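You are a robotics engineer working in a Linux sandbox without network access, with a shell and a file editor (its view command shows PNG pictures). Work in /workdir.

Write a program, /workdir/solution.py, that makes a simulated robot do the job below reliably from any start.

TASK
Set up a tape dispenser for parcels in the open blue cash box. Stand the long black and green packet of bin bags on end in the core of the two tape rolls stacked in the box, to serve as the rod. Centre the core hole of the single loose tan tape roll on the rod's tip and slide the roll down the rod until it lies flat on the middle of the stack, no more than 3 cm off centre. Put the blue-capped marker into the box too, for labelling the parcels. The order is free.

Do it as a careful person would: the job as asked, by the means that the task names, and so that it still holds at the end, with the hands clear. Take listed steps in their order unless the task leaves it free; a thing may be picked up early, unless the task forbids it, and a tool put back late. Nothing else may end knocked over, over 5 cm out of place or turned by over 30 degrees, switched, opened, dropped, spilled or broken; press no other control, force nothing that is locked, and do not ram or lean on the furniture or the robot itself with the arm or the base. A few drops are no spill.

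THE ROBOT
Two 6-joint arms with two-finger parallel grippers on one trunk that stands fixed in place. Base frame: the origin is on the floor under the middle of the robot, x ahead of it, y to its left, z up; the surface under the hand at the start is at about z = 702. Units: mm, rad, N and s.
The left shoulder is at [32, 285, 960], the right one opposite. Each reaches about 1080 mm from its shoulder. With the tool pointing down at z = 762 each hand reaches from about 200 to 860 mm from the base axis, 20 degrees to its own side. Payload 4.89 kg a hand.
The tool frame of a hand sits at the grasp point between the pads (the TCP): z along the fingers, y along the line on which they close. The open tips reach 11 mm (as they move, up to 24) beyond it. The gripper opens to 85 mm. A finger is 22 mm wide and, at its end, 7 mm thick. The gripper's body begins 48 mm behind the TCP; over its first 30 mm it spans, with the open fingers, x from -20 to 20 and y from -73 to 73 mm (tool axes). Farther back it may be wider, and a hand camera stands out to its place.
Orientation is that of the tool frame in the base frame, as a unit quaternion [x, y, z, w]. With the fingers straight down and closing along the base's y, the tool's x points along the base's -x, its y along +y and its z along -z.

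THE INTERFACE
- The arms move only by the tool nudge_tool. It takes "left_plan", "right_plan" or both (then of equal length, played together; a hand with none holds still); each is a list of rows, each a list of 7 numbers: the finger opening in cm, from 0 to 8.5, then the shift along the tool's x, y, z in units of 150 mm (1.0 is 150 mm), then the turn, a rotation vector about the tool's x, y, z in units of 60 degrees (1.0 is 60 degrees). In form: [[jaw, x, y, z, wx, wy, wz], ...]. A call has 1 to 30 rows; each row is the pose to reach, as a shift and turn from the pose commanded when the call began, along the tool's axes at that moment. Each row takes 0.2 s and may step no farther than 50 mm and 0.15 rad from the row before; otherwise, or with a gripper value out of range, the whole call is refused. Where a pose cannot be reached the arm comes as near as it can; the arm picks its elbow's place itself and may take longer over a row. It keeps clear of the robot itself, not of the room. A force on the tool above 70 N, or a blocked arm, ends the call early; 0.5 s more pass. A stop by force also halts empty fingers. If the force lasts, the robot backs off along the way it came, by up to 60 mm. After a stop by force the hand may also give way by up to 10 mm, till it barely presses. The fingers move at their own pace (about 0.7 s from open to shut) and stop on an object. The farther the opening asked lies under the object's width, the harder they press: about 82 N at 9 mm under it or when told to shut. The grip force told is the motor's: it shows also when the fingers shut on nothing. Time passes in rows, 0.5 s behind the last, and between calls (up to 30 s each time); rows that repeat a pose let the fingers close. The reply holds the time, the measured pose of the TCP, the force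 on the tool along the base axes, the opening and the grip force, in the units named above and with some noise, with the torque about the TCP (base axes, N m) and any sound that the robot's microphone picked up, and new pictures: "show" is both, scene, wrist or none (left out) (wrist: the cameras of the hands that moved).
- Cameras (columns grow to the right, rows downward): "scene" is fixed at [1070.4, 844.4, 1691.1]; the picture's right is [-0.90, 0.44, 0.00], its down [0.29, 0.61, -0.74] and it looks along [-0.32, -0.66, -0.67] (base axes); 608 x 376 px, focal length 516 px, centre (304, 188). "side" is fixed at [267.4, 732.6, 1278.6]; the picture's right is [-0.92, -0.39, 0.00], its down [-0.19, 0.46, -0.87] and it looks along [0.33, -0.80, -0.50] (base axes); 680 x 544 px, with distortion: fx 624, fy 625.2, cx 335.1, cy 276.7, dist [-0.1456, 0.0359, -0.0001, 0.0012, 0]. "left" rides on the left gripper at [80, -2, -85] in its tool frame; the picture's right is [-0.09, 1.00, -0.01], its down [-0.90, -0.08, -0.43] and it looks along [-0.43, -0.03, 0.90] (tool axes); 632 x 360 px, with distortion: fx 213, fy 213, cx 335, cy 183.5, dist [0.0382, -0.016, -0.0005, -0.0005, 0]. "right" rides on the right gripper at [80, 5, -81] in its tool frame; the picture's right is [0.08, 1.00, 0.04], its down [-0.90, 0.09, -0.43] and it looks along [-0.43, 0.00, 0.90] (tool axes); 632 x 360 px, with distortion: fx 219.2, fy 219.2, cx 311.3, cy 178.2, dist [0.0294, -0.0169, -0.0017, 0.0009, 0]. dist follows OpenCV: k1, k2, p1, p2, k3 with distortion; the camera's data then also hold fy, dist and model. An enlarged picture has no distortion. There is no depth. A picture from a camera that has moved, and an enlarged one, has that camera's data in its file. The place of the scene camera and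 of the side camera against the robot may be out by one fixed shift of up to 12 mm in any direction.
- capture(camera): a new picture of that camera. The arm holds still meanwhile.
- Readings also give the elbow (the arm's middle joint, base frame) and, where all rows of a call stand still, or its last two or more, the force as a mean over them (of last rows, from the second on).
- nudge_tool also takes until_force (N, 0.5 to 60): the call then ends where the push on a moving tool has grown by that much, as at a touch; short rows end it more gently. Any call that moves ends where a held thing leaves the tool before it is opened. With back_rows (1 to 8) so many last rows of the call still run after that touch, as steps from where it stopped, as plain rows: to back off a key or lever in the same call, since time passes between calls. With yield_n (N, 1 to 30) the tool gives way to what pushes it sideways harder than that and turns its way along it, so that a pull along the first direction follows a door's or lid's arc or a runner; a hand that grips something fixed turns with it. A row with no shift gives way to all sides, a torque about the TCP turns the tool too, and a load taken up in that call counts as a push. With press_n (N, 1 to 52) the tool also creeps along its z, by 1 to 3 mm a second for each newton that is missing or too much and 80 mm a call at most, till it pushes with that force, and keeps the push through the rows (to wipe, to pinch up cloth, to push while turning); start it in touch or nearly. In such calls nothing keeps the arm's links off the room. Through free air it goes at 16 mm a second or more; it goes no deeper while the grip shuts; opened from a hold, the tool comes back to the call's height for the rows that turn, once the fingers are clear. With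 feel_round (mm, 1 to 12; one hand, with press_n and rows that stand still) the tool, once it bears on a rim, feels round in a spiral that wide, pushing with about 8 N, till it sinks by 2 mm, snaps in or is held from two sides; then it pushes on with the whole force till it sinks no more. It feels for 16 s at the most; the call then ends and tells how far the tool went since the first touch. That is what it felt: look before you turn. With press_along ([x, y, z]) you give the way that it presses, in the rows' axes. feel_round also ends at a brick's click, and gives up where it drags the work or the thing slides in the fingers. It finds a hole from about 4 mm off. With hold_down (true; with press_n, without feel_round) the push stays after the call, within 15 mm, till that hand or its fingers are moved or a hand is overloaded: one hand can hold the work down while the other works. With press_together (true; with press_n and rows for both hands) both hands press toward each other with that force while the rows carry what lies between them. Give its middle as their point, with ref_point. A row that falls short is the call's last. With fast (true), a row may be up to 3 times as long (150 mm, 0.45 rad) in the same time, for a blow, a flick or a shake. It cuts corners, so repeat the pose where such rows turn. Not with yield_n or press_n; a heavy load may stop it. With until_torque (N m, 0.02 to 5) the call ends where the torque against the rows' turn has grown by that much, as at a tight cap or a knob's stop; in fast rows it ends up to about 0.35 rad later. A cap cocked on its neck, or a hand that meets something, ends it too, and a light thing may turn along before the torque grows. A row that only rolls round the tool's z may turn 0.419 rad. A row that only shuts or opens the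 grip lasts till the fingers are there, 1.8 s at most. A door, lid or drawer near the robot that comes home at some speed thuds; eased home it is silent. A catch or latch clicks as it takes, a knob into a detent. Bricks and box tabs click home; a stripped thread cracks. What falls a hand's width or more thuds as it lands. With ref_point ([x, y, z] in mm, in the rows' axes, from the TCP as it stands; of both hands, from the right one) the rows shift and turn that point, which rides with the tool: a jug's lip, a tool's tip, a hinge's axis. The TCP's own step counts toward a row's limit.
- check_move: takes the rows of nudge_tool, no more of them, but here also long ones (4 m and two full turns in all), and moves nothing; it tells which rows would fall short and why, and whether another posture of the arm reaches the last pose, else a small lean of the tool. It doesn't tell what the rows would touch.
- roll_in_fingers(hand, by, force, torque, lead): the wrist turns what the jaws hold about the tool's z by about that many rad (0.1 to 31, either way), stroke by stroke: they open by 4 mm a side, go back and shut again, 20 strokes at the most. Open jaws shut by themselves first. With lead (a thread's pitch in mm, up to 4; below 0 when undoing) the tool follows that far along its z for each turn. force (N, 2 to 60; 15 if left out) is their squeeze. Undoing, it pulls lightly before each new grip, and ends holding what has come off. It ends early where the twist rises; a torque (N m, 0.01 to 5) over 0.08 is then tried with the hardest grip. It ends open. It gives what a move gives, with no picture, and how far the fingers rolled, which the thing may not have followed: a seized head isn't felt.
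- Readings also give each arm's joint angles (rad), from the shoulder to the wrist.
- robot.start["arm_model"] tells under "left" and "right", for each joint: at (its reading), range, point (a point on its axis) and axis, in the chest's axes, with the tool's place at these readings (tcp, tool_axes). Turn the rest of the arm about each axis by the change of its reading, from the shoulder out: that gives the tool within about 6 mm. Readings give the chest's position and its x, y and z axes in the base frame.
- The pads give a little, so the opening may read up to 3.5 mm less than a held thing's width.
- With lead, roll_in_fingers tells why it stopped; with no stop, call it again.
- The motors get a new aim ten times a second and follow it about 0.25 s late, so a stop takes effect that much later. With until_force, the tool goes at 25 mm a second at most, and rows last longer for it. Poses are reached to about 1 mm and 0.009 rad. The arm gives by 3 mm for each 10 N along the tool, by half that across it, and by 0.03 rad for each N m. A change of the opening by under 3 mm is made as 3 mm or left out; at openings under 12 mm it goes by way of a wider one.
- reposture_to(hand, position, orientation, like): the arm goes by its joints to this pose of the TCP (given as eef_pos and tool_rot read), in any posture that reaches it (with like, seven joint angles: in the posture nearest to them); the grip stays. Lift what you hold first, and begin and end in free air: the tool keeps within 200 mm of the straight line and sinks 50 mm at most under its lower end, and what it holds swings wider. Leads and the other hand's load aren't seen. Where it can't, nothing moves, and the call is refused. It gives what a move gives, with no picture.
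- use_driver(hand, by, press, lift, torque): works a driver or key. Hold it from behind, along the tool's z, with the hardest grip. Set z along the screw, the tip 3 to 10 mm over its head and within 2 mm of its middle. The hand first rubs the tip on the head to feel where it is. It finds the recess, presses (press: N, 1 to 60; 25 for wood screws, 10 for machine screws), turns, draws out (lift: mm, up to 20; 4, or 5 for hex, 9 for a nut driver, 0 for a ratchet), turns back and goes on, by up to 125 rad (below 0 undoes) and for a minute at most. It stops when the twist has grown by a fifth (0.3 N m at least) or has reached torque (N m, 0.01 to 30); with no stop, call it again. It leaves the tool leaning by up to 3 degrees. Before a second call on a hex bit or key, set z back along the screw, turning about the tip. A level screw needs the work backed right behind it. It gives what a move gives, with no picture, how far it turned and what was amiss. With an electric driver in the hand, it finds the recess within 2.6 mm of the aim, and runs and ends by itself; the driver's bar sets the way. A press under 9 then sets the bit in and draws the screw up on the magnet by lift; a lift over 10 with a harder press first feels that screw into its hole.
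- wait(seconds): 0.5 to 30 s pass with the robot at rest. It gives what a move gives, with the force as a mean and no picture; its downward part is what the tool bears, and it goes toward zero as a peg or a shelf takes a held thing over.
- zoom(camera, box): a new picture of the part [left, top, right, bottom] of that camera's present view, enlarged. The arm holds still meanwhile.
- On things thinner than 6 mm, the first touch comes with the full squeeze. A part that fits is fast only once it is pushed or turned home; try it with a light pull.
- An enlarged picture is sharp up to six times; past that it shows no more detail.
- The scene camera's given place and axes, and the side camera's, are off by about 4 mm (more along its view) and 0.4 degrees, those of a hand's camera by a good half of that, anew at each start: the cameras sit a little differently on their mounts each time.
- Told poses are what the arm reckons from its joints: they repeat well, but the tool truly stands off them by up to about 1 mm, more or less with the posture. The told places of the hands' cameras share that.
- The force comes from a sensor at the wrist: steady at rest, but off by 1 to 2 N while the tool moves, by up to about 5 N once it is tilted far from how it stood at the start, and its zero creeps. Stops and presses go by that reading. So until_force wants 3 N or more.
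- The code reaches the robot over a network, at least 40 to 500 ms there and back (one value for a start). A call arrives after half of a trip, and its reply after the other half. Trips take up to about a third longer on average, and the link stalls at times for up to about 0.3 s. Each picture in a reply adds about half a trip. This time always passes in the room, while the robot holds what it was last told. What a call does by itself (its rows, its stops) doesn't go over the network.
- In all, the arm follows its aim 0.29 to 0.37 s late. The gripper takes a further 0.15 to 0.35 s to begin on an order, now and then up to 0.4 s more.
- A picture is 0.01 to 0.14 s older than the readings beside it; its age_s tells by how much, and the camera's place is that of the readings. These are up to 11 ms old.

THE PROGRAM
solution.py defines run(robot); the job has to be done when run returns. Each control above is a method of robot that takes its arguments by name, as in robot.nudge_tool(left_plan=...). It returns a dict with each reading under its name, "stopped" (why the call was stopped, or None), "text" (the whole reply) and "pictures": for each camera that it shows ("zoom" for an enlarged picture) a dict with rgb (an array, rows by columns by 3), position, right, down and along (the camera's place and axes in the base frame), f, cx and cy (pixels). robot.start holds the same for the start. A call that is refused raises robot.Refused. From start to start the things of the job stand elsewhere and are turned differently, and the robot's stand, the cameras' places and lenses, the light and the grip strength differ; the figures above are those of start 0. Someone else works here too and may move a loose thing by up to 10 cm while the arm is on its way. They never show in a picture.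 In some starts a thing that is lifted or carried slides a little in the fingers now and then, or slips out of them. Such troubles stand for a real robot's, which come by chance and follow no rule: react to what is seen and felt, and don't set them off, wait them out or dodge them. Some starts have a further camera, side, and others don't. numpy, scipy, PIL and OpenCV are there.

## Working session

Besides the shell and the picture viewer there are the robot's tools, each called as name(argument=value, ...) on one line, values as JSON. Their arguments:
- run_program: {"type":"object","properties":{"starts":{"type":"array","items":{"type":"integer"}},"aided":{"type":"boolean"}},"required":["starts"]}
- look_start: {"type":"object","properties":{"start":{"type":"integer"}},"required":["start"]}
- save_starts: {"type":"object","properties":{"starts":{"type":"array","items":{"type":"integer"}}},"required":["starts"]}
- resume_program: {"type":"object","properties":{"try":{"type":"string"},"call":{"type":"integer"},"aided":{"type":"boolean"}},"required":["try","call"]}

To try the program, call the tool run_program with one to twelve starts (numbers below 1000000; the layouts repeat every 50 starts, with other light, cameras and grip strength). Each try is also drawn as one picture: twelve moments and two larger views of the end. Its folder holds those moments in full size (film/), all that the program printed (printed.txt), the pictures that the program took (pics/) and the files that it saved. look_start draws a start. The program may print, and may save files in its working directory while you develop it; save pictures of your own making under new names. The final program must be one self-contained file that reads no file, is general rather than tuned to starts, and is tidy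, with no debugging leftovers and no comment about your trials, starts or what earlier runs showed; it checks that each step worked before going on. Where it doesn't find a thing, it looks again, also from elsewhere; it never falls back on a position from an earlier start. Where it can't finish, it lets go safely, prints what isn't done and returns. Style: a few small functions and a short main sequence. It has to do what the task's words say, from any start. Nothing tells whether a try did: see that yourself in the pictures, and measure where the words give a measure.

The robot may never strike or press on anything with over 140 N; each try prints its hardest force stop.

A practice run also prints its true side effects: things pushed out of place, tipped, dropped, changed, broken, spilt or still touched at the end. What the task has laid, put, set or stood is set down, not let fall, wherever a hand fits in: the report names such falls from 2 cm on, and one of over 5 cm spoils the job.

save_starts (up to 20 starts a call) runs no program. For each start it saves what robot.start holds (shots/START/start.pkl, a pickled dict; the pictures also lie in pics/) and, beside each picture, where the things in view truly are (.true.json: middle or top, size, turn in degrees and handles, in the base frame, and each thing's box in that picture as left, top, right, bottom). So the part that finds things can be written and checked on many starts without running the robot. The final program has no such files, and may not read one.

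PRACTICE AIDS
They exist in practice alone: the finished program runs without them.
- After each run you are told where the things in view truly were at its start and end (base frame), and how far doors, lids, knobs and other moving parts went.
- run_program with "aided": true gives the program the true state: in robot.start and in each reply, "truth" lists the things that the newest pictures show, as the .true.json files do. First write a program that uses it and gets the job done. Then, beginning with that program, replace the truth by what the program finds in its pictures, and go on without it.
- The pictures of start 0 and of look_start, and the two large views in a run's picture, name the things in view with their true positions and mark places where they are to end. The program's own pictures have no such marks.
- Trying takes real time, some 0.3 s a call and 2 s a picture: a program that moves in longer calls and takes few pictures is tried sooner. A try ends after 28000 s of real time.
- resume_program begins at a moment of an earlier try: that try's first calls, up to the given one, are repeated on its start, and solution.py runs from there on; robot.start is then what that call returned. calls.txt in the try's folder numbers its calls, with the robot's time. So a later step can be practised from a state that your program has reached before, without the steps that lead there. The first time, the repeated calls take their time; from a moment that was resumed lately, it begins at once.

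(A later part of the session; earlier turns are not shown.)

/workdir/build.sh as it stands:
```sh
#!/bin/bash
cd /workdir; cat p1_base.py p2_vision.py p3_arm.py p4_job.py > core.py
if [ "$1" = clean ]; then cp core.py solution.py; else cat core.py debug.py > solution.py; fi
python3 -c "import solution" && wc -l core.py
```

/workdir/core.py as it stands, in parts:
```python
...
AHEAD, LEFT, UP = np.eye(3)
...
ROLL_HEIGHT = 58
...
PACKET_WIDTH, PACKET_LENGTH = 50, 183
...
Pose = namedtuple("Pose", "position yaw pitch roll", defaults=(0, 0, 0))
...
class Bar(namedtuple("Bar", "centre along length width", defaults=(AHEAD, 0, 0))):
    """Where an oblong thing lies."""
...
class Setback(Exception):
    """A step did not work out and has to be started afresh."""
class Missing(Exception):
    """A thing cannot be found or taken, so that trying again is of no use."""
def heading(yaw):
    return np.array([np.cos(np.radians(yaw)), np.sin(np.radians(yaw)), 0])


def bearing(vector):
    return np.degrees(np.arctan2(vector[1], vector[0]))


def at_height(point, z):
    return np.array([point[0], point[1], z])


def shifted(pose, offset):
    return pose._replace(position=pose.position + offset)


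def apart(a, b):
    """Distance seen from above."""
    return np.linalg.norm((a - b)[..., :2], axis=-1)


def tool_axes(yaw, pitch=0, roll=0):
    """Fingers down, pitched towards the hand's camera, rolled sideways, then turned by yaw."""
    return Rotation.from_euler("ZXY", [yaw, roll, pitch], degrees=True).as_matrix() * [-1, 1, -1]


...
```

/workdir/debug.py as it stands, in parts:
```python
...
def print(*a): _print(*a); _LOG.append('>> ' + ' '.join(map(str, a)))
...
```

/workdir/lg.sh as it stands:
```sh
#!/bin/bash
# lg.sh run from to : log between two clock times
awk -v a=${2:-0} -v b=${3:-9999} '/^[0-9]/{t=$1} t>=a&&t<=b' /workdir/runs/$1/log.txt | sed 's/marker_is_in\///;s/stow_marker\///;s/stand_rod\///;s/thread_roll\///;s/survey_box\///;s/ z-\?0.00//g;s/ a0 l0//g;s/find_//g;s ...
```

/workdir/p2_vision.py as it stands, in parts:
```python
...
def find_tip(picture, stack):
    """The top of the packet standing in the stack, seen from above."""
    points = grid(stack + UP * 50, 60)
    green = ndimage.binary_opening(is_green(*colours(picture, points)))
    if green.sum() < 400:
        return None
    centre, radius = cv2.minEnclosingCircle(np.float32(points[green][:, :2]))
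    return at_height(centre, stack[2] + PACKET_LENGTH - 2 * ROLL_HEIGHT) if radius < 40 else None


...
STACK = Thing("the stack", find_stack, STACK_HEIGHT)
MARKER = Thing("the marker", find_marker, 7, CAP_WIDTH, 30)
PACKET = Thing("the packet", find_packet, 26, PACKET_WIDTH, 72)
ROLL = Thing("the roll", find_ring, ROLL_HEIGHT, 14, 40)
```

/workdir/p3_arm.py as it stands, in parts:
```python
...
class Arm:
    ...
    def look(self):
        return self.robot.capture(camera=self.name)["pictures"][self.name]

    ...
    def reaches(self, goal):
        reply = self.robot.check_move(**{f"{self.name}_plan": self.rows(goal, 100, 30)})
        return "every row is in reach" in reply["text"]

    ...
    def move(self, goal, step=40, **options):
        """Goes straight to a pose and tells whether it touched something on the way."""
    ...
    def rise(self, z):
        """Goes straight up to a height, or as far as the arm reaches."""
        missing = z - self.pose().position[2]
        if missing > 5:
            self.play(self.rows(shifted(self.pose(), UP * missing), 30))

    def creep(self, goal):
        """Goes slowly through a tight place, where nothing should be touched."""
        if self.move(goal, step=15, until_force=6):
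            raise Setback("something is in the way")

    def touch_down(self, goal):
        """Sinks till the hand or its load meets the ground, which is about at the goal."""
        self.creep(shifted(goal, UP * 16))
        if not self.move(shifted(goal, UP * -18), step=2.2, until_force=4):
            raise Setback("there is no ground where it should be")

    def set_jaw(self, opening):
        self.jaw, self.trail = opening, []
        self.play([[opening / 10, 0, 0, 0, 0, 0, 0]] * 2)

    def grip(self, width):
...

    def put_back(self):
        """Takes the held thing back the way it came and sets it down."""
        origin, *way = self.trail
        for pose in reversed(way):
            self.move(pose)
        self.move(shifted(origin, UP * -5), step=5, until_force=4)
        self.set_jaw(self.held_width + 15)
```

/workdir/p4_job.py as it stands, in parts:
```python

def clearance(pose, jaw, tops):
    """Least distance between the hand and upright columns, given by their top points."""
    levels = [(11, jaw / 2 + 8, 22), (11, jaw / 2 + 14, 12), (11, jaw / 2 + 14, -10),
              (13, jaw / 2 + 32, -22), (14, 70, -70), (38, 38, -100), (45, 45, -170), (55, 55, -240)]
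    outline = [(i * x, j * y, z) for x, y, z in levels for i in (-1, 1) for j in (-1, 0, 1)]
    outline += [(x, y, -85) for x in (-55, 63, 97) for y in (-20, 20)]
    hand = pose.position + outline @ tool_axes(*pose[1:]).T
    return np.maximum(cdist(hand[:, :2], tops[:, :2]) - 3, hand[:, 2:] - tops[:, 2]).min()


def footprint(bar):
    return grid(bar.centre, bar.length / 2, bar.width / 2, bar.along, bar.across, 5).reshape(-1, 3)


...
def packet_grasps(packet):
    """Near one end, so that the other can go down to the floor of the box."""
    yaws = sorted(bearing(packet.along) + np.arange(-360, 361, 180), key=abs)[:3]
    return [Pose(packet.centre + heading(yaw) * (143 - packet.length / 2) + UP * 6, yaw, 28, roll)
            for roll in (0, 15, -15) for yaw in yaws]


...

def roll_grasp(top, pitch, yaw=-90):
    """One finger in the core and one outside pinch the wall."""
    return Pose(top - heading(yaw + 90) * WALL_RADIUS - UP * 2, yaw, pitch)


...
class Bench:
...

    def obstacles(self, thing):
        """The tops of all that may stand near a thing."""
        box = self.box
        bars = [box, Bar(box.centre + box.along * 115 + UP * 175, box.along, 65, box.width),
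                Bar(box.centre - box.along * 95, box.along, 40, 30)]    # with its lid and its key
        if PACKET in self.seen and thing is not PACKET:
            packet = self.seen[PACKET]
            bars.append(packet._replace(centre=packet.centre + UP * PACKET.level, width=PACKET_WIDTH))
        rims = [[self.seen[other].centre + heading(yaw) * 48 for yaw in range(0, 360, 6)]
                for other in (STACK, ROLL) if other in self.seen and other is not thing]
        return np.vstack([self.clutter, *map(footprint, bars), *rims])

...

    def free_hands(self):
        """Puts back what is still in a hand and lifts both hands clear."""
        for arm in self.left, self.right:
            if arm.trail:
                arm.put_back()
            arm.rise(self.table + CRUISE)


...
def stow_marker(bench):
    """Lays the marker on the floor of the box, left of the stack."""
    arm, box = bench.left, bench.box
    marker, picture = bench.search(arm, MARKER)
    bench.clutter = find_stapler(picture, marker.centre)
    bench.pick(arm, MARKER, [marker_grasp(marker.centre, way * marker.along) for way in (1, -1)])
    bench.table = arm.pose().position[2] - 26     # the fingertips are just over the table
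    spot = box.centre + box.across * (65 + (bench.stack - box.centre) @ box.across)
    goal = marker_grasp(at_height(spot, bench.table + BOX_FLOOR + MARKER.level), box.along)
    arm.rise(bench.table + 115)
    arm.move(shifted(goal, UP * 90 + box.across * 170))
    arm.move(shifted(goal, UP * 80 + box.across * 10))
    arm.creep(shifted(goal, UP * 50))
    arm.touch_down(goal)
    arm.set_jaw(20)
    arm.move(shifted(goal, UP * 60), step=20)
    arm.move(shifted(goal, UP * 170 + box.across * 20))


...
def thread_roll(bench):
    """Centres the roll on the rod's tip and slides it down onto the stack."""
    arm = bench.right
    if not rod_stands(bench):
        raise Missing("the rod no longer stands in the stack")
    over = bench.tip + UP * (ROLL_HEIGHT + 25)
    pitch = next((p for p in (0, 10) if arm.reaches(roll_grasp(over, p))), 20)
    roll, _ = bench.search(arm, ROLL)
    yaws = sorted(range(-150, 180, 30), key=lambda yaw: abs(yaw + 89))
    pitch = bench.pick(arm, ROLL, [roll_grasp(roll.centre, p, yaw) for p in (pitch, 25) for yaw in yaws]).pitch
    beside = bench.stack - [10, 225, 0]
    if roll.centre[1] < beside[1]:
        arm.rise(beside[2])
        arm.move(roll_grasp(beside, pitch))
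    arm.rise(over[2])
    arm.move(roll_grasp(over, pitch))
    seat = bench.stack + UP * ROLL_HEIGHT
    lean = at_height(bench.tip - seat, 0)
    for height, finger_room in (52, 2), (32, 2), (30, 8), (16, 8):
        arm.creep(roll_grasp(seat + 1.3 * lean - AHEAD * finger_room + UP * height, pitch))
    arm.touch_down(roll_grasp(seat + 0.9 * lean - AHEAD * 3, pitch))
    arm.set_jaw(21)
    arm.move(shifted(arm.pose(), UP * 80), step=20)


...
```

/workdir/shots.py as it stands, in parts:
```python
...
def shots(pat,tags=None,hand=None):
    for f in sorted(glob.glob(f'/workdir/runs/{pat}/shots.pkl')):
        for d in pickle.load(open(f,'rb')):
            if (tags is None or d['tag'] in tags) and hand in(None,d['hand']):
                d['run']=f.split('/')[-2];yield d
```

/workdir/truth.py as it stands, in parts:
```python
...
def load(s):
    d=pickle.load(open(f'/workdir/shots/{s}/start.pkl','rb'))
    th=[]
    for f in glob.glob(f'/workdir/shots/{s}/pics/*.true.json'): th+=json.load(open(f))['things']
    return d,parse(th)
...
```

```bash
cd /workdir; python3 - <<'EOF'
p='/workdir/p4_job.py';s=open(p).read()
old=s[s.index('    def obstacles'):s.index('    def free_hands')]
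new='''    def lid(self):
        """The top of the open lid and of the space behind it."""
        box = self.box
        return footprint(Bar(box.centre + box.along * 160 + UP * 175, box.along, 155, box.width))

    def obstacles(self, thing):
        """The tops of all that may stand near a thing."""
        key = Bar(self.box.centre - self.box.along * 95, self.box.along, 40, 30)
        tops = [self.clutter, self.lid(), footprint(self.box), footprint(key)]
        if PACKET in self.seen and thing is not PACKET:
            tops.append(footprint(self.seen[PACKET]._replace(width=PACKET_WIDTH)) + UP * PACKET.level)
        for other in {STACK, ROLL}.intersection(self.seen) - {thing}:
            tops.append([self.seen[other].centre + heading(yaw) * 48 for yaw in range(0, 360, 6)])
        return np.vstack(tops)

    def choose(self, arm, thing, grasps, jaw, least_room=-np.inf):
        """The first grasp in reach that leaves ample room round the hand, or else the roomiest."""
        tops = self.obstacles(thing)
        rooms = [min(clearance(grasp, jaw, tops), 10) for grasp in grasps]
        for room, grasp in sorted(zip(rooms, grasps), key=lambda pair: -pair[0]):
            failed = any(apart(grasp.position, old.position) < 6 and np.allclose(grasp[1:], old[1:], atol=8)
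                         for old in self.failed)
            if room >= least_room and not failed and arm.reaches(shifted(grasp, UP * 150)):
                return grasp
        return None

    def check_place(self, arm, thing):
        """Raises if the thing is seen to have moved, and tells whether it is seen at all."""
        before = self.seen[thing]
        found = thing.find(arm.look(), before.centre, 110)
        if found and apart(found.centre, before.centre) > 18 + abs(found.length - before.length) / 2:
            self.seen[thing] = found
            raise Setback(f"{thing.name} has been moved")
        return bool(found)

    def approach(self, arm, thing, grasp, jaw):
        """Goes down towards a grasp in stages and looks again at each."""
        if not grasp:
            raise Missing(f"{thing.name} lies where the hand cannot take it")
        arm.move(shifted(grasp, UP * 150))
        if not self.check_place(arm, thing):
            raise Setback(f"{thing.name} is out of sight")
        arm.move(shifted(grasp, UP * 75))
        self.check_place(arm, thing)
        arm.set_jaw(jaw)
        self.failed.append(grasp)

    def take(self, arm, thing, grasp):
        """Grips a thing and lifts it just enough to feel that nothing else comes along."""
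        self.approach(arm, thing, grasp, thing.jaw)
        if thing is MARKER:
            arm.touch_down(grasp)
            arm.move(shifted(arm.pose(), UP * 1.5))
        else:
            arm.creep(grasp)
        self.check_place(arm, thing)
        arm.grip(thing.width)
        arm.creep(shifted(arm.pose(), UP * 10))
        self.failed.pop()

    def move_clear(self, arm, thing, body, wanted):
        """Takes a hemmed-in thing along the table to where a wanted grasp has room. The packet
        is only pressed on and drawn, so that no finger has to fit in beside it."""
        bar, box, tops = self.seen[thing], self.box, self.obstacles(thing)
        if thing is MARKER:
            self.take(arm, thing, self.choose(arm, thing, plain_grasps(bar, 17, [0]), thing.jaw))
            farthest, options = 260, {"until_force": 6}
        else:
            press = self.choose(arm, thing, plain_grasps(bar, 46, [0, 15, -15]), 16)
            self.approach(arm, thing, press, 16)
            arm.touch_down(press)
            farthest, options = 400, {"press_n": 6}
        start = arm.pose()

        def merit(shift):
            now, *later = (clearance(shifted(pose, shift), thing.jaw, tops) for pose in [start, *wanted])
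            return min(25, now, max(later), gap(body + shift, tops)) - np.linalg.norm(shift) / 50

        shift = max((at_height(self.stack + box.along * x + box.across * arm.side * y - bar.centre, 0)
                     for y in range(170, farthest, 15) for x in range(-60, 50, 20)), key=merit)
        for leg in box.across * (shift @ box.across), shift:
            arm.move(shifted(start, leg), step=10, **options)
        if arm.trail:
            arm.set_down(shifted(arm.pose(), UP * -10))
        self.seen[thing] = bar._replace(centre=bar.centre + shift)

    def pick(self, arm, thing, grasps):
        """Lifts a thing by one of the grasps and tells by which."""
        grasp = self.choose(arm, thing, grasps, thing.jaw, -np.inf if thing is ROLL else 2)
        body = footprint(self.seen[thing]._replace(width=thing.width))
        if thing is not ROLL and (not grasp or gap(body, self.lid()) < 10):
            self.move_clear(arm, thing, body, grasps)
            raise Setback(f"{thing.name} had to be brought into the open first")
        self.take(arm, thing, grasp)
        return grasp

'''
s=s.replace(old,new)
s=s.replace("bench.table = arm.pose().position[2] - 26     # the fingertips are just over the table","bench.table = arm.trail[0].position[2] - 26     # the fingertips closed just over the table")
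s=s.replace('''    if roll.centre[1] < beside[1]:
        arm.rise(beside[2])
        arm.move(roll_grasp(beside, pitch))
''','''    arm.rise(beside[2])
    arm.move(roll_grasp(beside, pitch))
''')
open(p,'w').write(s)

p='/workdir/p3_arm.py';s=open(p).read()
old=s[s.index('    def put_back'):s.index('def clearance')]
new='''    def set_down(self, goal):
        """Lowers the load a short way, till it rests, and lets go."""
        self.move(shifted(goal, UP * -5), step=4, until_force=4)
        self.set_jaw(self.held_width + 15)

    def put_back(self):
        """Takes the held thing back the way it came."""
        origin, *way = self.trail
        for pose in reversed(way):
            self.move(pose)
        self.set_down(origin)


'''
s=s.replace(old,new)
s=s.replace('''def footprint(bar):''','''def gap(points, others):
    return cdist(points[:, :2], others[:, :2]).min()


def footprint(bar):''')
old=s[s.index('    return [Pose(packet.centre + heading(yaw) * (143'):s.index('def roll_grasp')]
new='''    return [Pose(packet.centre + heading(yaw) * (143 - packet.length / 2) + UP * 6, yaw, 28) for yaw in yaws]


def plain_grasps(bar, distance, rolls):
    """From above, anywhere along a lying thing, with the tool that far from its axis."""
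    turns = [(bearing(way * bar.along), 0, roll) for roll in rolls for way in (1, -1)]
    return [Pose(bar.centre + bar.along * offset - tool_axes(*turn)[:, 2] * distance, *turn)
            for offset in (0, 18, -18, 36, -36, 54, -54) for turn in turns]


'''
s=s.replace(old,new)
open(p,'w').write(s)

p='/workdir/p2_vision.py';s=open(p).read()
s=s.replace('''    return at_height(centre, stack[2] + PACKET_LENGTH - 2 * ROLL_HEIGHT) if radius < 40 else None''','''    tip = at_height(centre, stack[2] + PACKET_LENGTH - 2 * ROLL_HEIGHT)
    return tip if radius < 40 and apart(tip, stack) < 22 else None''')
open(p,'w').write(s)
EOF
./build.sh; grep -e ' 369\.' runs/017_start5/calls.txt
```

```text
712 core.py
199 369.2 s nudge_toolTraceback (most recent call last):
  File "<stdin>", line 111, in <module>
ValueError: substring not found
```

```bash
cd /workdir && ls -l --time-style=full-iso p?_*.py; grep -n '^def \|^class \|    def ' p3_arm.py p4_job.py | cut -c1-60 | awk '{printf "%s | ", $0}' | sed 's/    def //g;s/(self[^|]*//g'
```

```text
-rw-r--r-- 1 agent agent  2228 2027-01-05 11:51:38.092319277 +0000 p1_base.py
-rw-r--r-- 1 agent agent  9350 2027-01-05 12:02:27.982685094 +0000 p2_vision.py
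-rw-r--r-- 1 agent agent  4367 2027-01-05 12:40:44.438934747 +0000 p3_arm.py
-rw-r--r-- 1 agent agent 15336 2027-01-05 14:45:34.088699658 +0000 p4_job.py
p3_arm.py:5:class Arm: | p3_arm.py:8:__init__| p3_arm.py:15:reading| p3_arm.py:18:pose| p3_arm.py:24:look| p3_arm.py:27:rows| p3_arm.py:39:reaches| p3_arm.py:43:play| p3_arm.py:56:move| p3_arm.py:65:rise| p3_arm.py:71:creep| p3_arm.py:76:touch_down| p3_arm.py:82:set_jaw| p3_arm.py:86:grip| p3_arm.py:95:put_back| p4_job.py:3:def clearance(pose, jaw, tops): | p4_job.py:13:def footprint(bar): | p4_job.py:17:def marker_grasp(centre, along): | p4_job.py:23:def packet_grasps(packet): | p4_job.py:30:def plain_grasps(bar, z, rolls): | p4_job.py:36:def roll_grasp(top, pitch, yaw=-90): | p4_job.py:43:class Bench: | p4_job.py:46:__init__| p4_job.py:54:look_down| p4_job.py:66:search| p4_job.py:81:survey_box| p4_job.py:86:watch| p4_job.py:90:stand_by| p4_job.py:95:lid| p4_job.py:100:obstacles| p4_job.py:110:choose| p4_job.py:121:check_place| p4_job.py:130:approach| p4_job.py:142:take| p4_job.py:155:move_clear| p4_job.py:169:    merit(shift): | p4_job.py:181:pick| p4_job.py:191:free_hands| p4_job.py:201:def marker_is_in(bench): | p4_job.py:207:def stow_marker(bench): | p4_job.py:226:def rod_stands(bench): | p4_job.py:234:def fetch_packet(bench): | p4_job.py:247:def gauge_packet(bench): | p4_job.py:265:def stand_rod(bench): | p4_job.py:272:foot_at(depth, lean=0): | p4_job.py:285:def roll_is_on(bench): | p4_job.py:291:def thread_roll(bench): | p4_job.py:315:def carry_out(bench, is_done, step, tries=20): | p4_job.py:332:def run(robot): | 
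```

```bash
cd /workdir && python3 - <<'EOF'
p='/workdir/p3_arm.py';s=open(p).read()
if 'def set_down' not in s:
    s=s[:s.index('    def put_back')]+'''    def set_down(self, goal):
        """Lowers the load a short way, till it rests, and lets go."""
        self.move(shifted(goal, UP * -5), step=4, until_force=4)
        self.set_jaw(self.held_width + 15)

    def put_back(self):
        """Takes the held thing back the way it came."""
        origin, *way = self.trail
        for pose in reversed(way):
            self.move(pose)
        self.set_down(origin)
'''
    open(p,'w').write(s)
p='/workdir/p4_job.py';s=open(p).read()
if 'def gap' not in s:
    s=s.replace('''def footprint(bar):''','''def gap(points, others):
    return cdist(points[:, :2], others[:, :2]).min()


def footprint(bar):''')
    old=s[s.index('    return [Pose(packet.centre + heading(yaw) * (143'):s.index('def roll_grasp')]
    new='''    return [Pose(packet.centre + heading(yaw) * (143 - packet.length / 2) + UP * 6, yaw, 28) for yaw in yaws]


def plain_grasps(bar, distance, rolls):
    """From above, anywhere along a lying thing, with the tool that far from its axis."""
    turns = [(bearing(way * bar.along), 0, roll) for roll in rolls for way in (1, -1)]
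    return [Pose(bar.centre + bar.along * offset - tool_axes(*turn)[:, 2] * distance, *turn)
            for offset in (0, 18, -18, 36, -36, 54, -54) for turn in turns]


'''
    s=s.replace(old,new)
    open(p,'w').write(s)
p='/workdir/p2_vision.py';s=open(p).read()
s=s.replace('''    return at_height(centre, stack[2] + PACKET_LENGTH - 2 * ROLL_HEIGHT) if radius < 40 else None''','''    tip = at_height(centre, stack[2] + PACKET_LENGTH - 2 * ROLL_HEIGHT)
    return tip if radius < 40 and apart(tip, stack) < 22 else None''')
open(p,'w').write(s)
EOF
./build.sh
```

```text
721 core.py
```

resume_program(try="runs/017_start5", call=199, aided=true)

```text
start 5: the program ran to its end; ended at 666 s after 139 calls; force stops 0; side effects: none; picture: runs/019_start5/film.png
truly, at the start (base frame, mm): roll of bin bags middle [674.0, -424.0, 720.0], turned 100.0 degrees; cash box middle [642.0, 18.0, 722.0], turned -97.0 degrees; spare roll of tape middle [477.0, -473.0, 723.0], turned 121.0 degrees; spare roll of tape middle [651.0, 17.0, 784.0], turned 83.0 degrees; marker pen middle [665.0, 196.0, 701.0], turned -141.0 degrees; cash box's lid middle [771.0, 3.0, 827.0], turned to 105.0 degrees (shut 0.0, open 105.0); cash box's key middle [561.0, 21.0, 726.0], turned to -0.0 degrees (shut 0.0, open 90.0); roll of packing tape middle [651.0, 17.0, 726.0], turned 83.0 degrees; marker's cap middle [630.0, 240.0, 701.0], turned -141.0 degrees; stapler arm middle [608.0, 381.0, 733.0], turned to -0.0 degrees (shut 0.0, open 9.0)
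truly, at the end (base frame, mm): roll of bin bags middle [663.0, 14.0, 792.0], turned -176.0 degrees; cash box middle [642.0, 18.0, 722.0], turned -97.0 degrees; spare roll of tape middle [662.0, 13.0, 842.0], turned 126.0 degrees; spare roll of tape middle [656.0, 16.0, 784.0], turned 83.0 degrees; marker pen middle [656.0, 82.0, 704.0], turned -98.0 degrees; cash box's lid middle [771.0, 3.0, 827.0], turned to 105.0 degrees (shut 0.0, open 105.0); roll of packing tape middle [653.0, 17.0, 726.0], turned 83.0 degrees; cash box's key middle [561.0, 21.0, 726.0], turned to -0.0 degrees (shut 0.0, open 90.0); marker's cap middle [599.0, 90.0, 704.0], turned -97.0 degrees; striped scarf middle [1006.0, -392.0, 839.0], its own corners [[847.0, -377.0, 813.0], [943.0, -245.0, 804.0], [943.0, -243.0, 820.0], [842.0, -376.0, 835.0]], 26% lying open; folded pyjama trousers middle [987.0, -409.0, 799.0]; clear plastic bag middle [1012.0, -417.0, 785.0]; folded joggers middle [996.0, -407.0, 769.0]
truly, parts that move: cash box's lid turns from 0 (shut) to 105 (open) degrees: 105 at the start, 105 to 105 on the way, 105 at the end; cash box's key turns from 0 (shut) to 90 (open) degrees: -0 at the start, -0 to -0 on the way, -0 at the end; stapler arm turns from 0 (shut) to 9 (open) degrees: -0 at the start, -0 to -0 on the way, -0 at the end
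Setback: the hand fell short
Setback: the packet had to be brought into the open first
```

```bash
cd /workdir && W=200 ./lg.sh 019_start5 | grep -e move_clear -e 'roll of b' -e '>>' -e grip | grep -v approach | sed 's/fetch_packet\///;s/ | box.*//' | head -24
```

```text
  shot 0 [('roll of b',[649,-138,719],170,101),('spare rol',[477,-473,723],121,0),('spare rol',[651,17,784],83,0),('marker pe',[656,82,704],-98,90),('roll of p',[651,17,726],83,0)] | ring [652.2,23.1,
424.0 r pick/move_clear/touch_down/creep [643,-145,789] y-10 p0 r15 o15.9 g0 F[0,0,0] 
428.4 r pick/move_clear/touch_down [644,-145,767] y-10 p0 r15 o15.9 g0 F[0,0,1] TOUCH
432.9 r pick/move_clear [634,-220,748] y-10 p-0 r15 o15.9 g0 F[0,1,0] 
>> Setback: the hand fell short
  shot 10 [('roll of b',[646,-172,720],170,2)] | ring [652.0,16.0,821.0] w77.2
476.7 r pick/move_clear/touch_down/creep [643,-166,790] y170 p0 o15.7 g0 F[0,0,1] 
480.8 r pick/move_clear/touch_down [644,-166,771] y170 p0 o15.7 g0 F[0,0,1] TOUCH
484.1 r pick/move_clear [639,-213,769] y170 p0 o15.7 g1 F[-1,1,5] 
485.4 r pick/move_clear [641,-215,769] y170 p0 o15.7 g0 F[-1,1,3] 
>> Setback: the packet had to be brought into the open first
  shot 15 [('roll of b',[644,-213,720],169,2)] | ring [652.2,16.1,821.0] w77.2
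528.5 r pick/take/grip/set_jaw [692,-216,734] y-11 p28 o50.8 g57 F[1,-1,1] 
  shot 20 [('roll of b',[660,15,951],-44,92)] | ring [649.4,26.9,821.0] w76.4 | packet [658.6,16.6,945.9] a180 z1.00 l167 w29.9
  shot 21 [('roll of b',[663,14,792],-176,87),('spare rol',[656,16,784],83,0),('roll of p',[652,17,726],83,0)] | ring [657.0,14.5,821.0] w77.8
623.3 r pick/take/grip/set_jaw [434,-468,758] y-90 p-0 o14.0 g56 F[0,0,0] 
```

```bash
cd /workdir; cat > res.py <<'EOF'
# res.py RUNPREFIX : one line per try, from the truth in the debug shots
import sys,glob,pickle,numpy as np
for f in sorted(glob.glob(f'/workdir/runs/{sys.argv[1]}*/shots.pkl')):
    S=pickle.load(open(f,'rb'));T=S[-1]['truth'] or []
    rolls=sorted([t for t in T if 'tape' in t['name']],key=lambda t:t['centre'][2])
    pk=[t for t in T if t['name']=='roll of bin bags'];bx=[t for t in T if t['name']=='cash box']
    b=np.array(rolls[0]['centre']) if rolls else 0
    print(f.split('/')[-2],[np.int32(t['centre']-b).tolist() for t in rolls[1:]+pk],'tilt',[t['tilt'] for t in pk],'box',[np.int32(t['centre']-b)[:2].tolist() for t in bx])
EOF
```

```text
(no output)
```

run_program(starts=[5,21,23,26,28,29,30,31], aided=true)

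```text
start 5: the program ran to its end; ended at 305 s after 156 calls; force stops 0; side effects: none; picture: runs/020_start5/film.png
truly, at the start (base frame, mm): roll of bin bags middle [674.0, -424.0, 720.0], turned 100.0 degrees; cash box middle [642.0, 18.0, 722.0], turned -97.0 degrees; spare roll of tape middle [477.0, -473.0, 723.0], turned 121.0 degrees; spare roll of tape middle [651.0, 17.0, 784.0], turned 83.0 degrees; marker pen middle [665.0, 196.0, 701.0], turned -141.0 degrees; cash box's lid middle [771.0, 3.0, 827.0], turned to 105.0 degrees (shut 0.0, open 105.0); cash box's key middle [561.0, 21.0, 726.0], turned to -0.0 degrees (shut 0.0, open 90.0); roll of packing tape middle [651.0, 17.0, 726.0], turned 83.0 degrees; marker's cap middle [630.0, 240.0, 701.0], turned -141.0 degrees; stapler arm middle [608.0, 381.0, 733.0], turned to -0.0 degrees (shut 0.0, open 9.0)
truly, at the end (base frame, mm): roll of bin bags middle [661.0, 14.0, 792.0], turned -178.0 degrees; cash box middle [642.0, 18.0, 722.0], turned -97.0 degrees; spare roll of tape middle [663.0, 13.0, 842.0], turned 126.0 degrees; spare roll of tape middle [654.0, 16.0, 784.0], turned 83.0 degrees; marker pen middle [656.0, 81.0, 704.0], turned -97.0 degrees; cash box's lid middle [771.0, 3.0, 827.0], turned to 105.0 degrees (shut 0.0, open 105.0); roll of packing tape middle [651.0, 17.0, 726.0], turned 83.0 degrees; cash box's key middle [561.0, 21.0, 726.0], turned to -0.0 degrees (shut 0.0, open 90.0); marker's cap middle [599.0, 88.0, 704.0], turned -97.0 degrees; striped scarf middle [1006.0, -392.0, 839.0], its own corners [[847.0, -377.0, 813.0], [943.0, -245.0, 804.0], [943.0, -243.0, 820.0], [842.0, -376.0, 835.0]], 26% lying open; folded pyjama trousers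 middle [987.0, -409.0, 799.0]; clear plastic bag middle [1012.0, -417.0, 785.0]; folded vest middle [1015.0, -412.0, 825.0]; folded joggers middle [996.0, -407.0, 769.0]
truly, parts that move: cash box's lid turns from 0 (shut) to 105 (open) degrees: 105 at the start, 105 to 105 on the way, 105 at the end; cash box's key turns from 0 (shut) to 90 (open) degrees: -0 at the start, -0 to -0 on the way, -0 at the end; stapler arm turns from 0 (shut) to 9 (open) degrees: -0 at the start, -0 to -0 on the way, -0 at the end
Setback: the load slipped out of the fingers

start 21: the program ran to its end; ended at 232 s after 132 calls; force stops 0; side effects: none; picture: runs/020_start21/film.png
truly, at the start (base frame, mm): roll of bin bags middle [710.0, -267.0, 733.0], turned 178.0 degrees; cash box middle [673.0, 208.0, 735.0], turned -85.0 degrees; spare roll of tape middle [807.0, -445.0, 737.0], turned -110.0 degrees; spare roll of tape middle [681.0, 209.0, 798.0], turned 95.0 degrees; marker pen middle [655.0, 382.0, 715.0], turned -41.0 degrees; cash box's lid middle [796.0, 219.0, 835.0], turned to 105.0 degrees (shut 0.0, open 105.0); stapler arm middle [613.0, 517.0, 747.0], turned to -0.0 degrees (shut 0.0, open 9.0); marker's cap middle [614.0, 417.0, 715.0], turned -41.0 degrees; roll of packing tape middle [681.0, 209.0, 740.0], turned 95.0 degrees; cash box's key middle [596.0, 195.0, 739.0], turned to -0.0 degrees (shut 0.0, open 90.0); stapler middle [614.0, 518.0, 723.0], turned -159.0 degrees
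truly, at the end (base frame, mm): roll of bin bags middle [693.0, 210.0, 802.0], turned 178.0 degrees; cash box middle [673.0, 208.0, 735.0], turned -85.0 degrees; spare roll of tape middle [693.0, 209.0, 856.0], turned -109.0 degrees; spare roll of tape middle [685.0, 210.0, 798.0], turned 95.0 degrees; marker pen middle [672.0, 272.0, 717.0], turned -84.0 degrees; cash box's lid middle [796.0, 219.0, 835.0], turned to 105.0 degrees (shut 0.0, open 105.0); roll of packing tape middle [681.0, 209.0, 740.0], turned 95.0 degrees; cash box's key middle [596.0, 195.0, 739.0], turned to -0.0 degrees (shut 0.0, open 90.0); marker's cap middle [618.0, 267.0, 718.0], turned -84.0 degrees; stapler arm middle [613.0, 517.0, 747.0], turned to -0.0 degrees (shut 0.0, open 9.0); stapler middle [614.0, 518.0, 723.0], turned -159.0 degrees
truly, parts that move: cash box's lid turns from 0 (shut) to 105 (open) degrees: 105 at the start, 105 to 105 on the way, 105 at the end; stapler arm turns from 0 (shut) to 9 (open) degrees: -0 at the start, -0 to -0 on the way, -0 at the end; cash box's key turns from 0 (shut) to 90 (open) degrees: -0 at the start, -0 to -0 on the way, -0 at the end

start 23: the program ran to its end; ended at 209 s after 130 calls; force stops 0; side effects: none; picture: runs/020_start23/film.png
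truly, at the start (base frame, mm): roll of bin bags middle [595.0, -167.0, 716.0], turned 174.0 degrees; cash box middle [680.0, 35.0, 717.0], turned -96.0 degrees; spare roll of tape middle [628.0, -408.0, 720.0], turned 112.0 degrees; spare roll of tape middle [688.0, 34.0, 781.0], turned 84.0 degrees; marker pen middle [698.0, 209.0, 697.0], turned -53.0 degrees; cash box's lid middle [802.0, 21.0, 817.0], turned to 105.0 degrees (shut 0.0, open 105.0); cash box's key middle [603.0, 37.0, 722.0], turned to -0.0 degrees (shut 0.0, open 90.0); roll of packing tape middle [688.0, 34.0, 723.0], turned 84.0 degrees; marker's cap middle [664.0, 251.0, 698.0], turned -53.0 degrees; stapler arm middle [684.0, 349.0, 733.0], turned to -0.0 degrees (shut 0.0, open 9.0); stapler middle [685.0, 349.0, 707.0], turned 178.0 degrees; striped scarf middle [1042.0, -380.0, 836.0], its own corners [[882.0, -366.0, 810.0], [978.0, -234.0, 801.0], [977.0, -232.0, 816.0], [878.0, -365.0, 832.0]], 26% lying open
truly, at the end (base frame, mm): roll of bin bags middle [700.0, 27.0, 784.0], turned 178.0 degrees; cash box middle [680.0, 35.0, 717.0], turned -96.0 degrees; spare roll of tape middle [702.0, 27.0, 839.0], turned 115.0 degrees; spare roll of tape middle [693.0, 33.0, 781.0], turned 84.0 degrees; marker pen middle [687.0, 95.0, 700.0], turned -97.0 degrees; cash box's lid middle [802.0, 21.0, 817.0], turned to 105.0 degrees (shut 0.0, open 105.0); roll of packing tape middle [688.0, 34.0, 723.0], turned 84.0 degrees; cash box's key middle [603.0, 37.0, 722.0], turned to -0.0 degrees (shut 0.0, open 90.0); marker's cap middle [634.0, 102.0, 700.0], turned -97.0 degrees; stapler arm middle [684.0, 349.0, 733.0], turned to -0.0 degrees (shut 0.0, open 9.0); striped scarf middle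 [1042.0, -380.0, 836.0], its own corners [[882.0, -366.0, 810.0], [978.0, -234.0, 801.0], [977.0, -232.0, 816.0], [878.0, -365.0, 832.0]], 26% lying open; folded pyjama trousers middle [1023.0, -397.0, 796.0]; clear plastic bag middle [1048.0, -405.0, 782.0]; folded vest middle [1051.0, -400.0, 821.0]; stapler middle [685.0, 349.0, 707.0], turned 178.0 degrees; folded joggers middle [1032.0, -395.0, 766.0]
truly, parts that move: cash box's lid turns from 0 (shut) to 105 (open) degrees: 105 at the start, 105 to 105 on the way, 105 at the end; cash box's key turns from 0 (shut) to 90 (open) degrees: -0 at the start, -0 to -0 on the way, -0 at the end; stapler arm turns from 0 (shut) to 9 (open) degrees: -0 at the start, -0 to -0 on the way, -0 at the end

start 26: the program ran to its end; ended at 457 s after 243 calls; force stops 0; side effects: none; picture: runs/020_start26/film.png
truly, at the start (base frame, mm): roll of bin bags middle [788.0, -71.0, 735.0], turned -92.0 degrees; cash box middle [666.0, 76.0, 737.0], turned -93.0 degrees; spare roll of tape middle [682.0, -531.0, 738.0], turned -80.0 degrees; spare roll of tape middle [675.0, 75.0, 799.0], turned 87.0 degrees; marker pen middle [671.0, 248.0, 716.0], turned -48.0 degrees; stapler arm middle [635.0, 372.0, 753.0], turned to -0.0 degrees (shut 0.0, open 9.0); marker's cap middle [634.0, 290.0, 717.0], turned -48.0 degrees; cash box's lid middle [794.0, 69.0, 841.0], turned to 105.0 degrees (shut 0.0, open 105.0); stapler middle [636.0, 373.0, 726.0], turned -157.0 degrees; cash box's key middle [586.0, 73.0, 741.0], turned to -0.0 degrees (shut 0.0, open 90.0); roll of packing tape middle [675.0, 75.0, 741.0], turned 87.0 degrees
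truly, at the end (base frame, mm): roll of bin bags middle [673.0, 85.0, 806.0], turned 105.0 degrees; cash box middle [666.0, 76.0, 737.0], turned -93.0 degrees; spare roll of tape middle [665.0, 86.0, 857.0], turned -79.0 degrees; spare roll of tape middle [674.0, 77.0, 799.0], turned 87.0 degrees; marker pen middle [676.0, 136.0, 719.0], turned -93.0 degrees; cash box's lid middle [794.0, 69.0, 841.0], turned to 105.0 degrees (shut 0.0, open 105.0); roll of packing tape middle [675.0, 75.0, 741.0], turned 87.0 degrees; cash box's key middle [586.0, 73.0, 741.0], turned to -0.0 degrees (shut 0.0, open 90.0); marker's cap middle [620.0, 140.0, 719.0], turned -93.0 degrees; stapler arm middle [635.0, 372.0, 753.0], turned to -0.0 degrees (shut 0.0, open 9.0); stapler middle [636.0, 373.0, 726.0], turned -157.0 degrees; striped scarf middle [1052.0, -317.0, 855.0], its own corners [[892.0, -313.0, 829.0], [979.0, -175.0, 819.0], [979.0, -173.0, 835.0], [887.0, -312.0, 850.0]], 26% lying open
truly, parts that move: stapler arm turns from 0 (shut) to 9 (open) degrees: -0 at the start, -0 to -0 on the way, -0 at the end; cash box's lid turns from 0 (shut) to 105 (open) degrees: 105 at the start, 105 to 105 on the way, 105 at the end; cash box's key turns from 0 (shut) to 90 (open) degrees: -0 at the start, -0 to -0 on the way, -0 at the end
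Setback: the hand fell short
Setback: the hand fell short
Setback: the hand fell short
Setback: the packet had to be brought into the open first

start 28: the program ran to its end; ended at 234 s after 162 calls; force stops 0; side effects: none; picture: runs/020_start28/film.png
truly, at the start (base frame, mm): roll of bin bags middle [728.0, -79.0, 731.0], turned 149.0 degrees; cash box middle [647.0, 168.0, 733.0], turned -85.0 degrees; spare roll of tape middle [679.0, -459.0, 734.0], turned 116.0 degrees; spare roll of tape middle [655.0, 169.0, 795.0], turned 95.0 degrees; marker pen middle [635.0, 349.0, 712.0], turned -41.0 degrees; cash box's lid middle [775.0, 179.0, 838.0], turned to 105.0 degrees (shut 0.0, open 105.0); marker's cap middle [592.0, 386.0, 712.0], turned -41.0 degrees; stapler arm middle [593.0, 499.0, 747.0], turned to -0.0 degrees (shut 0.0, open 9.0); cash box's key middle [567.0, 155.0, 737.0], turned to -0.0 degrees (shut 0.0, open 90.0); roll of packing tape middle [655.0, 169.0, 737.0], turned 95.0 degrees; stapler middle [595.0, 500.0, 721.0], turned -164.0 degrees
truly, at the end (base frame, mm): roll of bin bags middle [629.0, 75.0, 758.0], turned 20.0 degrees; cash box middle [646.0, 168.0, 733.0], turned -85.0 degrees; spare roll of tape middle [679.0, -459.0, 734.0], turned 116.0 degrees; spare roll of tape middle [656.0, 172.0, 795.0], turned 94.0 degrees; marker pen middle [649.0, 233.0, 715.0], turned 94.0 degrees; cash box's lid middle [775.0, 178.0, 838.0], turned to 105.0 degrees (shut 0.0, open 105.0); roll of packing tape middle [655.0, 170.0, 737.0], turned 94.0 degrees; cash box's key middle [566.0, 155.0, 737.0], turned to -0.0 degrees (shut 0.0, open 90.0); striped scarf middle [1086.0, -161.0, 850.0], its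 own corners [[926.0, -178.0, 824.0], [994.0, -30.0, 815.0], [994.0, -28.0, 831.0], [922.0, -178.0, 846.0]], 26% lying open; marker's cap middle [592.0, 229.0, 715.0], turned 94.0 degrees; folded vest middle [1098.0, -179.0, 836.0]; folded pyjama trousers middle [1071.0, -181.0, 810.0]; clear plastic bag middle [1096.0, -184.0, 795.0]; folded joggers middle [1079.0, -178.0, 780.0]; folded jumper middle [1077.0, -191.0, 752.0]
truly, parts that move: cash box's lid turns from 0 (shut) to 105 (open) degrees: 105 at the start, 105 to 105 on the way, 105 at the end; stapler arm turns from 0 (shut) to 9 (open) degrees: -0 at the start, -0 to -0 on the way, -0 at the end; cash box's key turns from 0 (shut) to 90 (open) degrees: -0 at the start, -0 to -0 on the way, -0 at the end
Setback: the load slipped out of the fingers
Setback: the load slipped out of the fingers
Setback: the load slipped out of the fingers
Giving up: the stack is nowhere to be seen
Not done: the packet does not stand in the stack, and the roll is not on it.

start 29: the program ran to its end; ended at 212 s after 130 calls; force stops 0; side effects: none; picture: runs/020_start29/film.png
truly, at the start (base frame, mm): roll of bin bags middle [656.0, -196.0, 729.0], turned 98.0 degrees; cash box middle [670.0, 145.0, 730.0], turned -90.0 degrees; spare roll of tape middle [781.0, -419.0, 733.0], turned -43.0 degrees; spare roll of tape middle [678.0, 145.0, 794.0], turned 90.0 degrees; marker pen middle [669.0, 320.0, 711.0], turned -90.0 degrees; cash box's key middle [595.0, 138.0, 734.0], turned to -0.0 degrees (shut 0.0, open 90.0); cash box's lid middle [790.0, 146.0, 828.0], turned to 105.0 degrees (shut 0.0, open 105.0); roll of packing tape middle [678.0, 145.0, 736.0], turned 90.0 degrees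; marker's cap middle [669.0, 373.0, 711.0], turned -90.0 degrees; stapler arm middle [666.0, 450.0, 744.0], turned to -0.0 degrees (shut 0.0, open 9.0)
truly, at the end (base frame, mm): roll of bin bags middle [688.0, 143.0, 795.0], turned 178.0 degrees; cash box middle [670.0, 145.0, 730.0], turned -90.0 degrees; spare roll of tape middle [690.0, 140.0, 852.0], turned -42.0 degrees; spare roll of tape middle [680.0, 145.0, 794.0], turned 91.0 degrees; marker pen middle [671.0, 206.0, 713.0], turned -89.0 degrees; cash box's lid middle [790.0, 146.0, 828.0], turned to 105.0 degrees (shut 0.0, open 105.0); roll of packing tape middle [679.0, 145.0, 736.0], turned 90.0 degrees; cash box's key middle [595.0, 138.0, 734.0], turned to -0.0 degrees (shut 0.0, open 90.0); marker's cap middle [618.0, 205.0, 713.0], turned -89.0 degrees; stapler arm middle [666.0, 450.0, 744.0], turned to -0.0 degrees (shut 0.0, open 9.0); stapler middle [667.0, 450.0, 720.0], turned 154.0 degrees
truly, parts that move: cash box's key turns from 0 (shut) to 90 (open) degrees: -0 at the start, -0 to -0 on the way, -0 at the end; cash box's lid turns from 0 (shut) to 105 (open) degrees: 105 at the start, 105 to 105 on the way, 105 at the end; stapler arm turns from 0 (shut) to 9 (open) degrees: -0 at the start, -0 to -0 on the way, -0 at the end

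start 30: the program ran to its end; ended at 268 s after 144 calls; force stops 0; side effects: none; picture: runs/020_start30/film.png
truly, at the start (base frame, mm): roll of bin bags middle [563.0, -228.0, 724.0], turned -139.0 degrees; cash box middle [669.0, 54.0, 726.0], turned -96.0 degrees; spare roll of tape middle [504.0, -490.0, 728.0], turned -85.0 degrees; spare roll of tape middle [678.0, 53.0, 788.0], turned 84.0 degrees; marker pen middle [682.0, 225.0, 705.0], turned -140.0 degrees; cash box's key middle [591.0, 55.0, 730.0], turned to -0.0 degrees (shut 0.0, open 90.0); cash box's lid middle [794.0, 41.0, 828.0], turned to 105.0 degrees (shut 0.0, open 105.0); roll of packing tape middle [678.0, 53.0, 731.0], turned 84.0 degrees; marker's cap middle [647.0, 268.0, 705.0], turned -140.0 degrees; striped scarf middle [1036.0, -357.0, 844.0], its own corners [[876.0, -345.0, 818.0], [970.0, -211.0, 808.0], [970.0, -210.0, 824.0], [872.0, -344.0, 839.0]], 26% lying open; folded pyjama trousers middle [1018.0, -374.0, 803.0]; folded vest middle [1046.0, -377.0, 829.0]; stapler arm middle [674.0, 370.0, 738.0], turned to -0.0 degrees (shut 0.0, open 9.0); clear plastic bag middle [1043.0, -382.0, 790.0]; folded joggers middle [1027.0, -372.0, 774.0]; stapler middle [675.0, 371.0, 714.0], turned -155.0 degrees
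truly, at the end (base frame, mm): roll of bin bags middle [688.0, 52.0, 793.0], turned 178.0 degrees; cash box middle [669.0, 54.0, 726.0], turned -96.0 degrees; spare roll of tape middle [688.0, 50.0, 846.0], turned -81.0 degrees; spare roll of tape middle [681.0, 52.0, 788.0], turned 84.0 degrees; marker pen middle [680.0, 118.0, 708.0], turned -96.0 degrees; cash box's lid middle [794.0, 41.0, 828.0], turned to 105.0 degrees (shut 0.0, open 105.0); roll of packing tape middle [678.0, 53.0, 730.0], turned 84.0 degrees; cash box's key middle [591.0, 55.0, 730.0], turned to -0.0 degrees (shut 0.0, open 90.0); marker's cap middle [625.0, 124.0, 708.0], turned -96.0 degrees; stapler arm middle [674.0, 370.0, 738.0], turned to -0.0 degrees (shut 0.0, open 9.0); stapler middle [675.0, 371.0, 714.0], turned -155.0 degrees; striped scarf middle [1036.0, -357.0, 844.0], its own corners [[876.0, -345.0, 818.0], [970.0, -211.0, 808.0], [970.0, -210.0, 824.0], [872.0, -344.0, 839.0]], 26% lying open; folded pyjama trousers middle [1018.0, -374.0, 803.0]; clear plastic bag middle [1043.0, -382.0, 790.0]; folded vest middle [1046.0, -377.0, 829.0]
truly, parts that move: cash box's key turns from 0 (shut) to 90 (open) degrees: -0 at the start, -0 to -0 on the way, -0 at the end; cash box's lid turns from 0 (shut) to 105 (open) degrees: 105 at the start, 105 to 105 on the way, 105 at the end; stapler arm turns from 0 (shut) to 9 (open) degrees: -0 at the start, -0 to -0 on the way, -0 at the end
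Setback: the packet has been moved

start 31: the program ran to its end; ended at 210 s after 139 calls; force stops 0; side effects: none; picture: runs/020_start31/film.png
truly, at the start (base frame, mm): roll of bin bags middle [691.0, -184.0, 734.0], turned -33.0 degrees; cash box middle [627.0, 212.0, 735.0], turned -89.0 degrees; spare roll of tape middle [505.0, -195.0, 737.0], turned -33.0 degrees; spare roll of tape middle [636.0, 212.0, 798.0], turned 91.0 degrees; marker pen middle [620.0, 385.0, 715.0], turned -44.0 degrees; stapler arm middle [562.0, 516.0, 750.0], turned to -0.0 degrees (shut 0.0, open 9.0); marker's cap middle [580.0, 423.0, 715.0], turned -44.0 degrees; cash box's key middle [549.0, 203.0, 739.0], turned to -0.0 degrees (shut 0.0, open 90.0); stapler middle [563.0, 517.0, 724.0], turned -138.0 degrees; roll of packing tape middle [635.0, 212.0, 740.0], turned 91.0 degrees; cash box's lid middle [752.0, 214.0, 837.0], turned to 105.0 degrees (shut 0.0, open 105.0); striped scarf middle [1041.0, -152.0, 853.0], its own corners [[880.0, -159.0, 827.0], [957.0, -15.0, 818.0], [957.0, -14.0, 834.0], [876.0, -159.0, 849.0]], 26% lying open; folded pyjama trousers middle [1024.0, -171.0, 813.0]; folded vest middle [1052.0, -170.0, 839.0]; clear plastic bag middle [1050.0, -176.0, 799.0]; folded joggers middle [1033.0, -168.0, 783.0]
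truly, at the end (base frame, mm): roll of bin bags middle [647.0, 212.0, 803.0], turned 1.0 degrees; cash box middle [627.0, 212.0, 735.0], turned -89.0 degrees; spare roll of tape middle [648.0, 213.0, 856.0], turned -34.0 degrees; spare roll of tape middle [639.0, 212.0, 798.0], turned 91.0 degrees; marker pen middle [632.0, 280.0, 717.0], turned 91.0 degrees; cash box's lid middle [752.0, 214.0, 837.0], turned to 105.0 degrees (shut 0.0, open 105.0); roll of packing tape middle [636.0, 212.0, 740.0], turned 91.0 degrees; cash box's key middle [549.0, 203.0, 739.0], turned to -0.0 degrees (shut 0.0, open 90.0); marker's cap middle [577.0, 278.0, 718.0], turned 91.0 degrees; stapler arm middle [562.0, 516.0, 750.0], turned to -0.0 degrees (shut 0.0, open 9.0); stapler middle [563.0, 517.0, 724.0], turned -138.0 degrees
truly, parts that move: stapler arm turns from 0 (shut) to 9 (open) degrees: -0 at the start, -0 to -0 on the way, -0 at the end; cash box's key turns from 0 (shut) to 90 (open) degrees: -0 at the start, -0 to -0 on the way, -0 at the end; cash box's lid turns from 0 (shut) to 105 (open) degrees: 105 at the start, 105 to 105 on the way, 105 at the end
```

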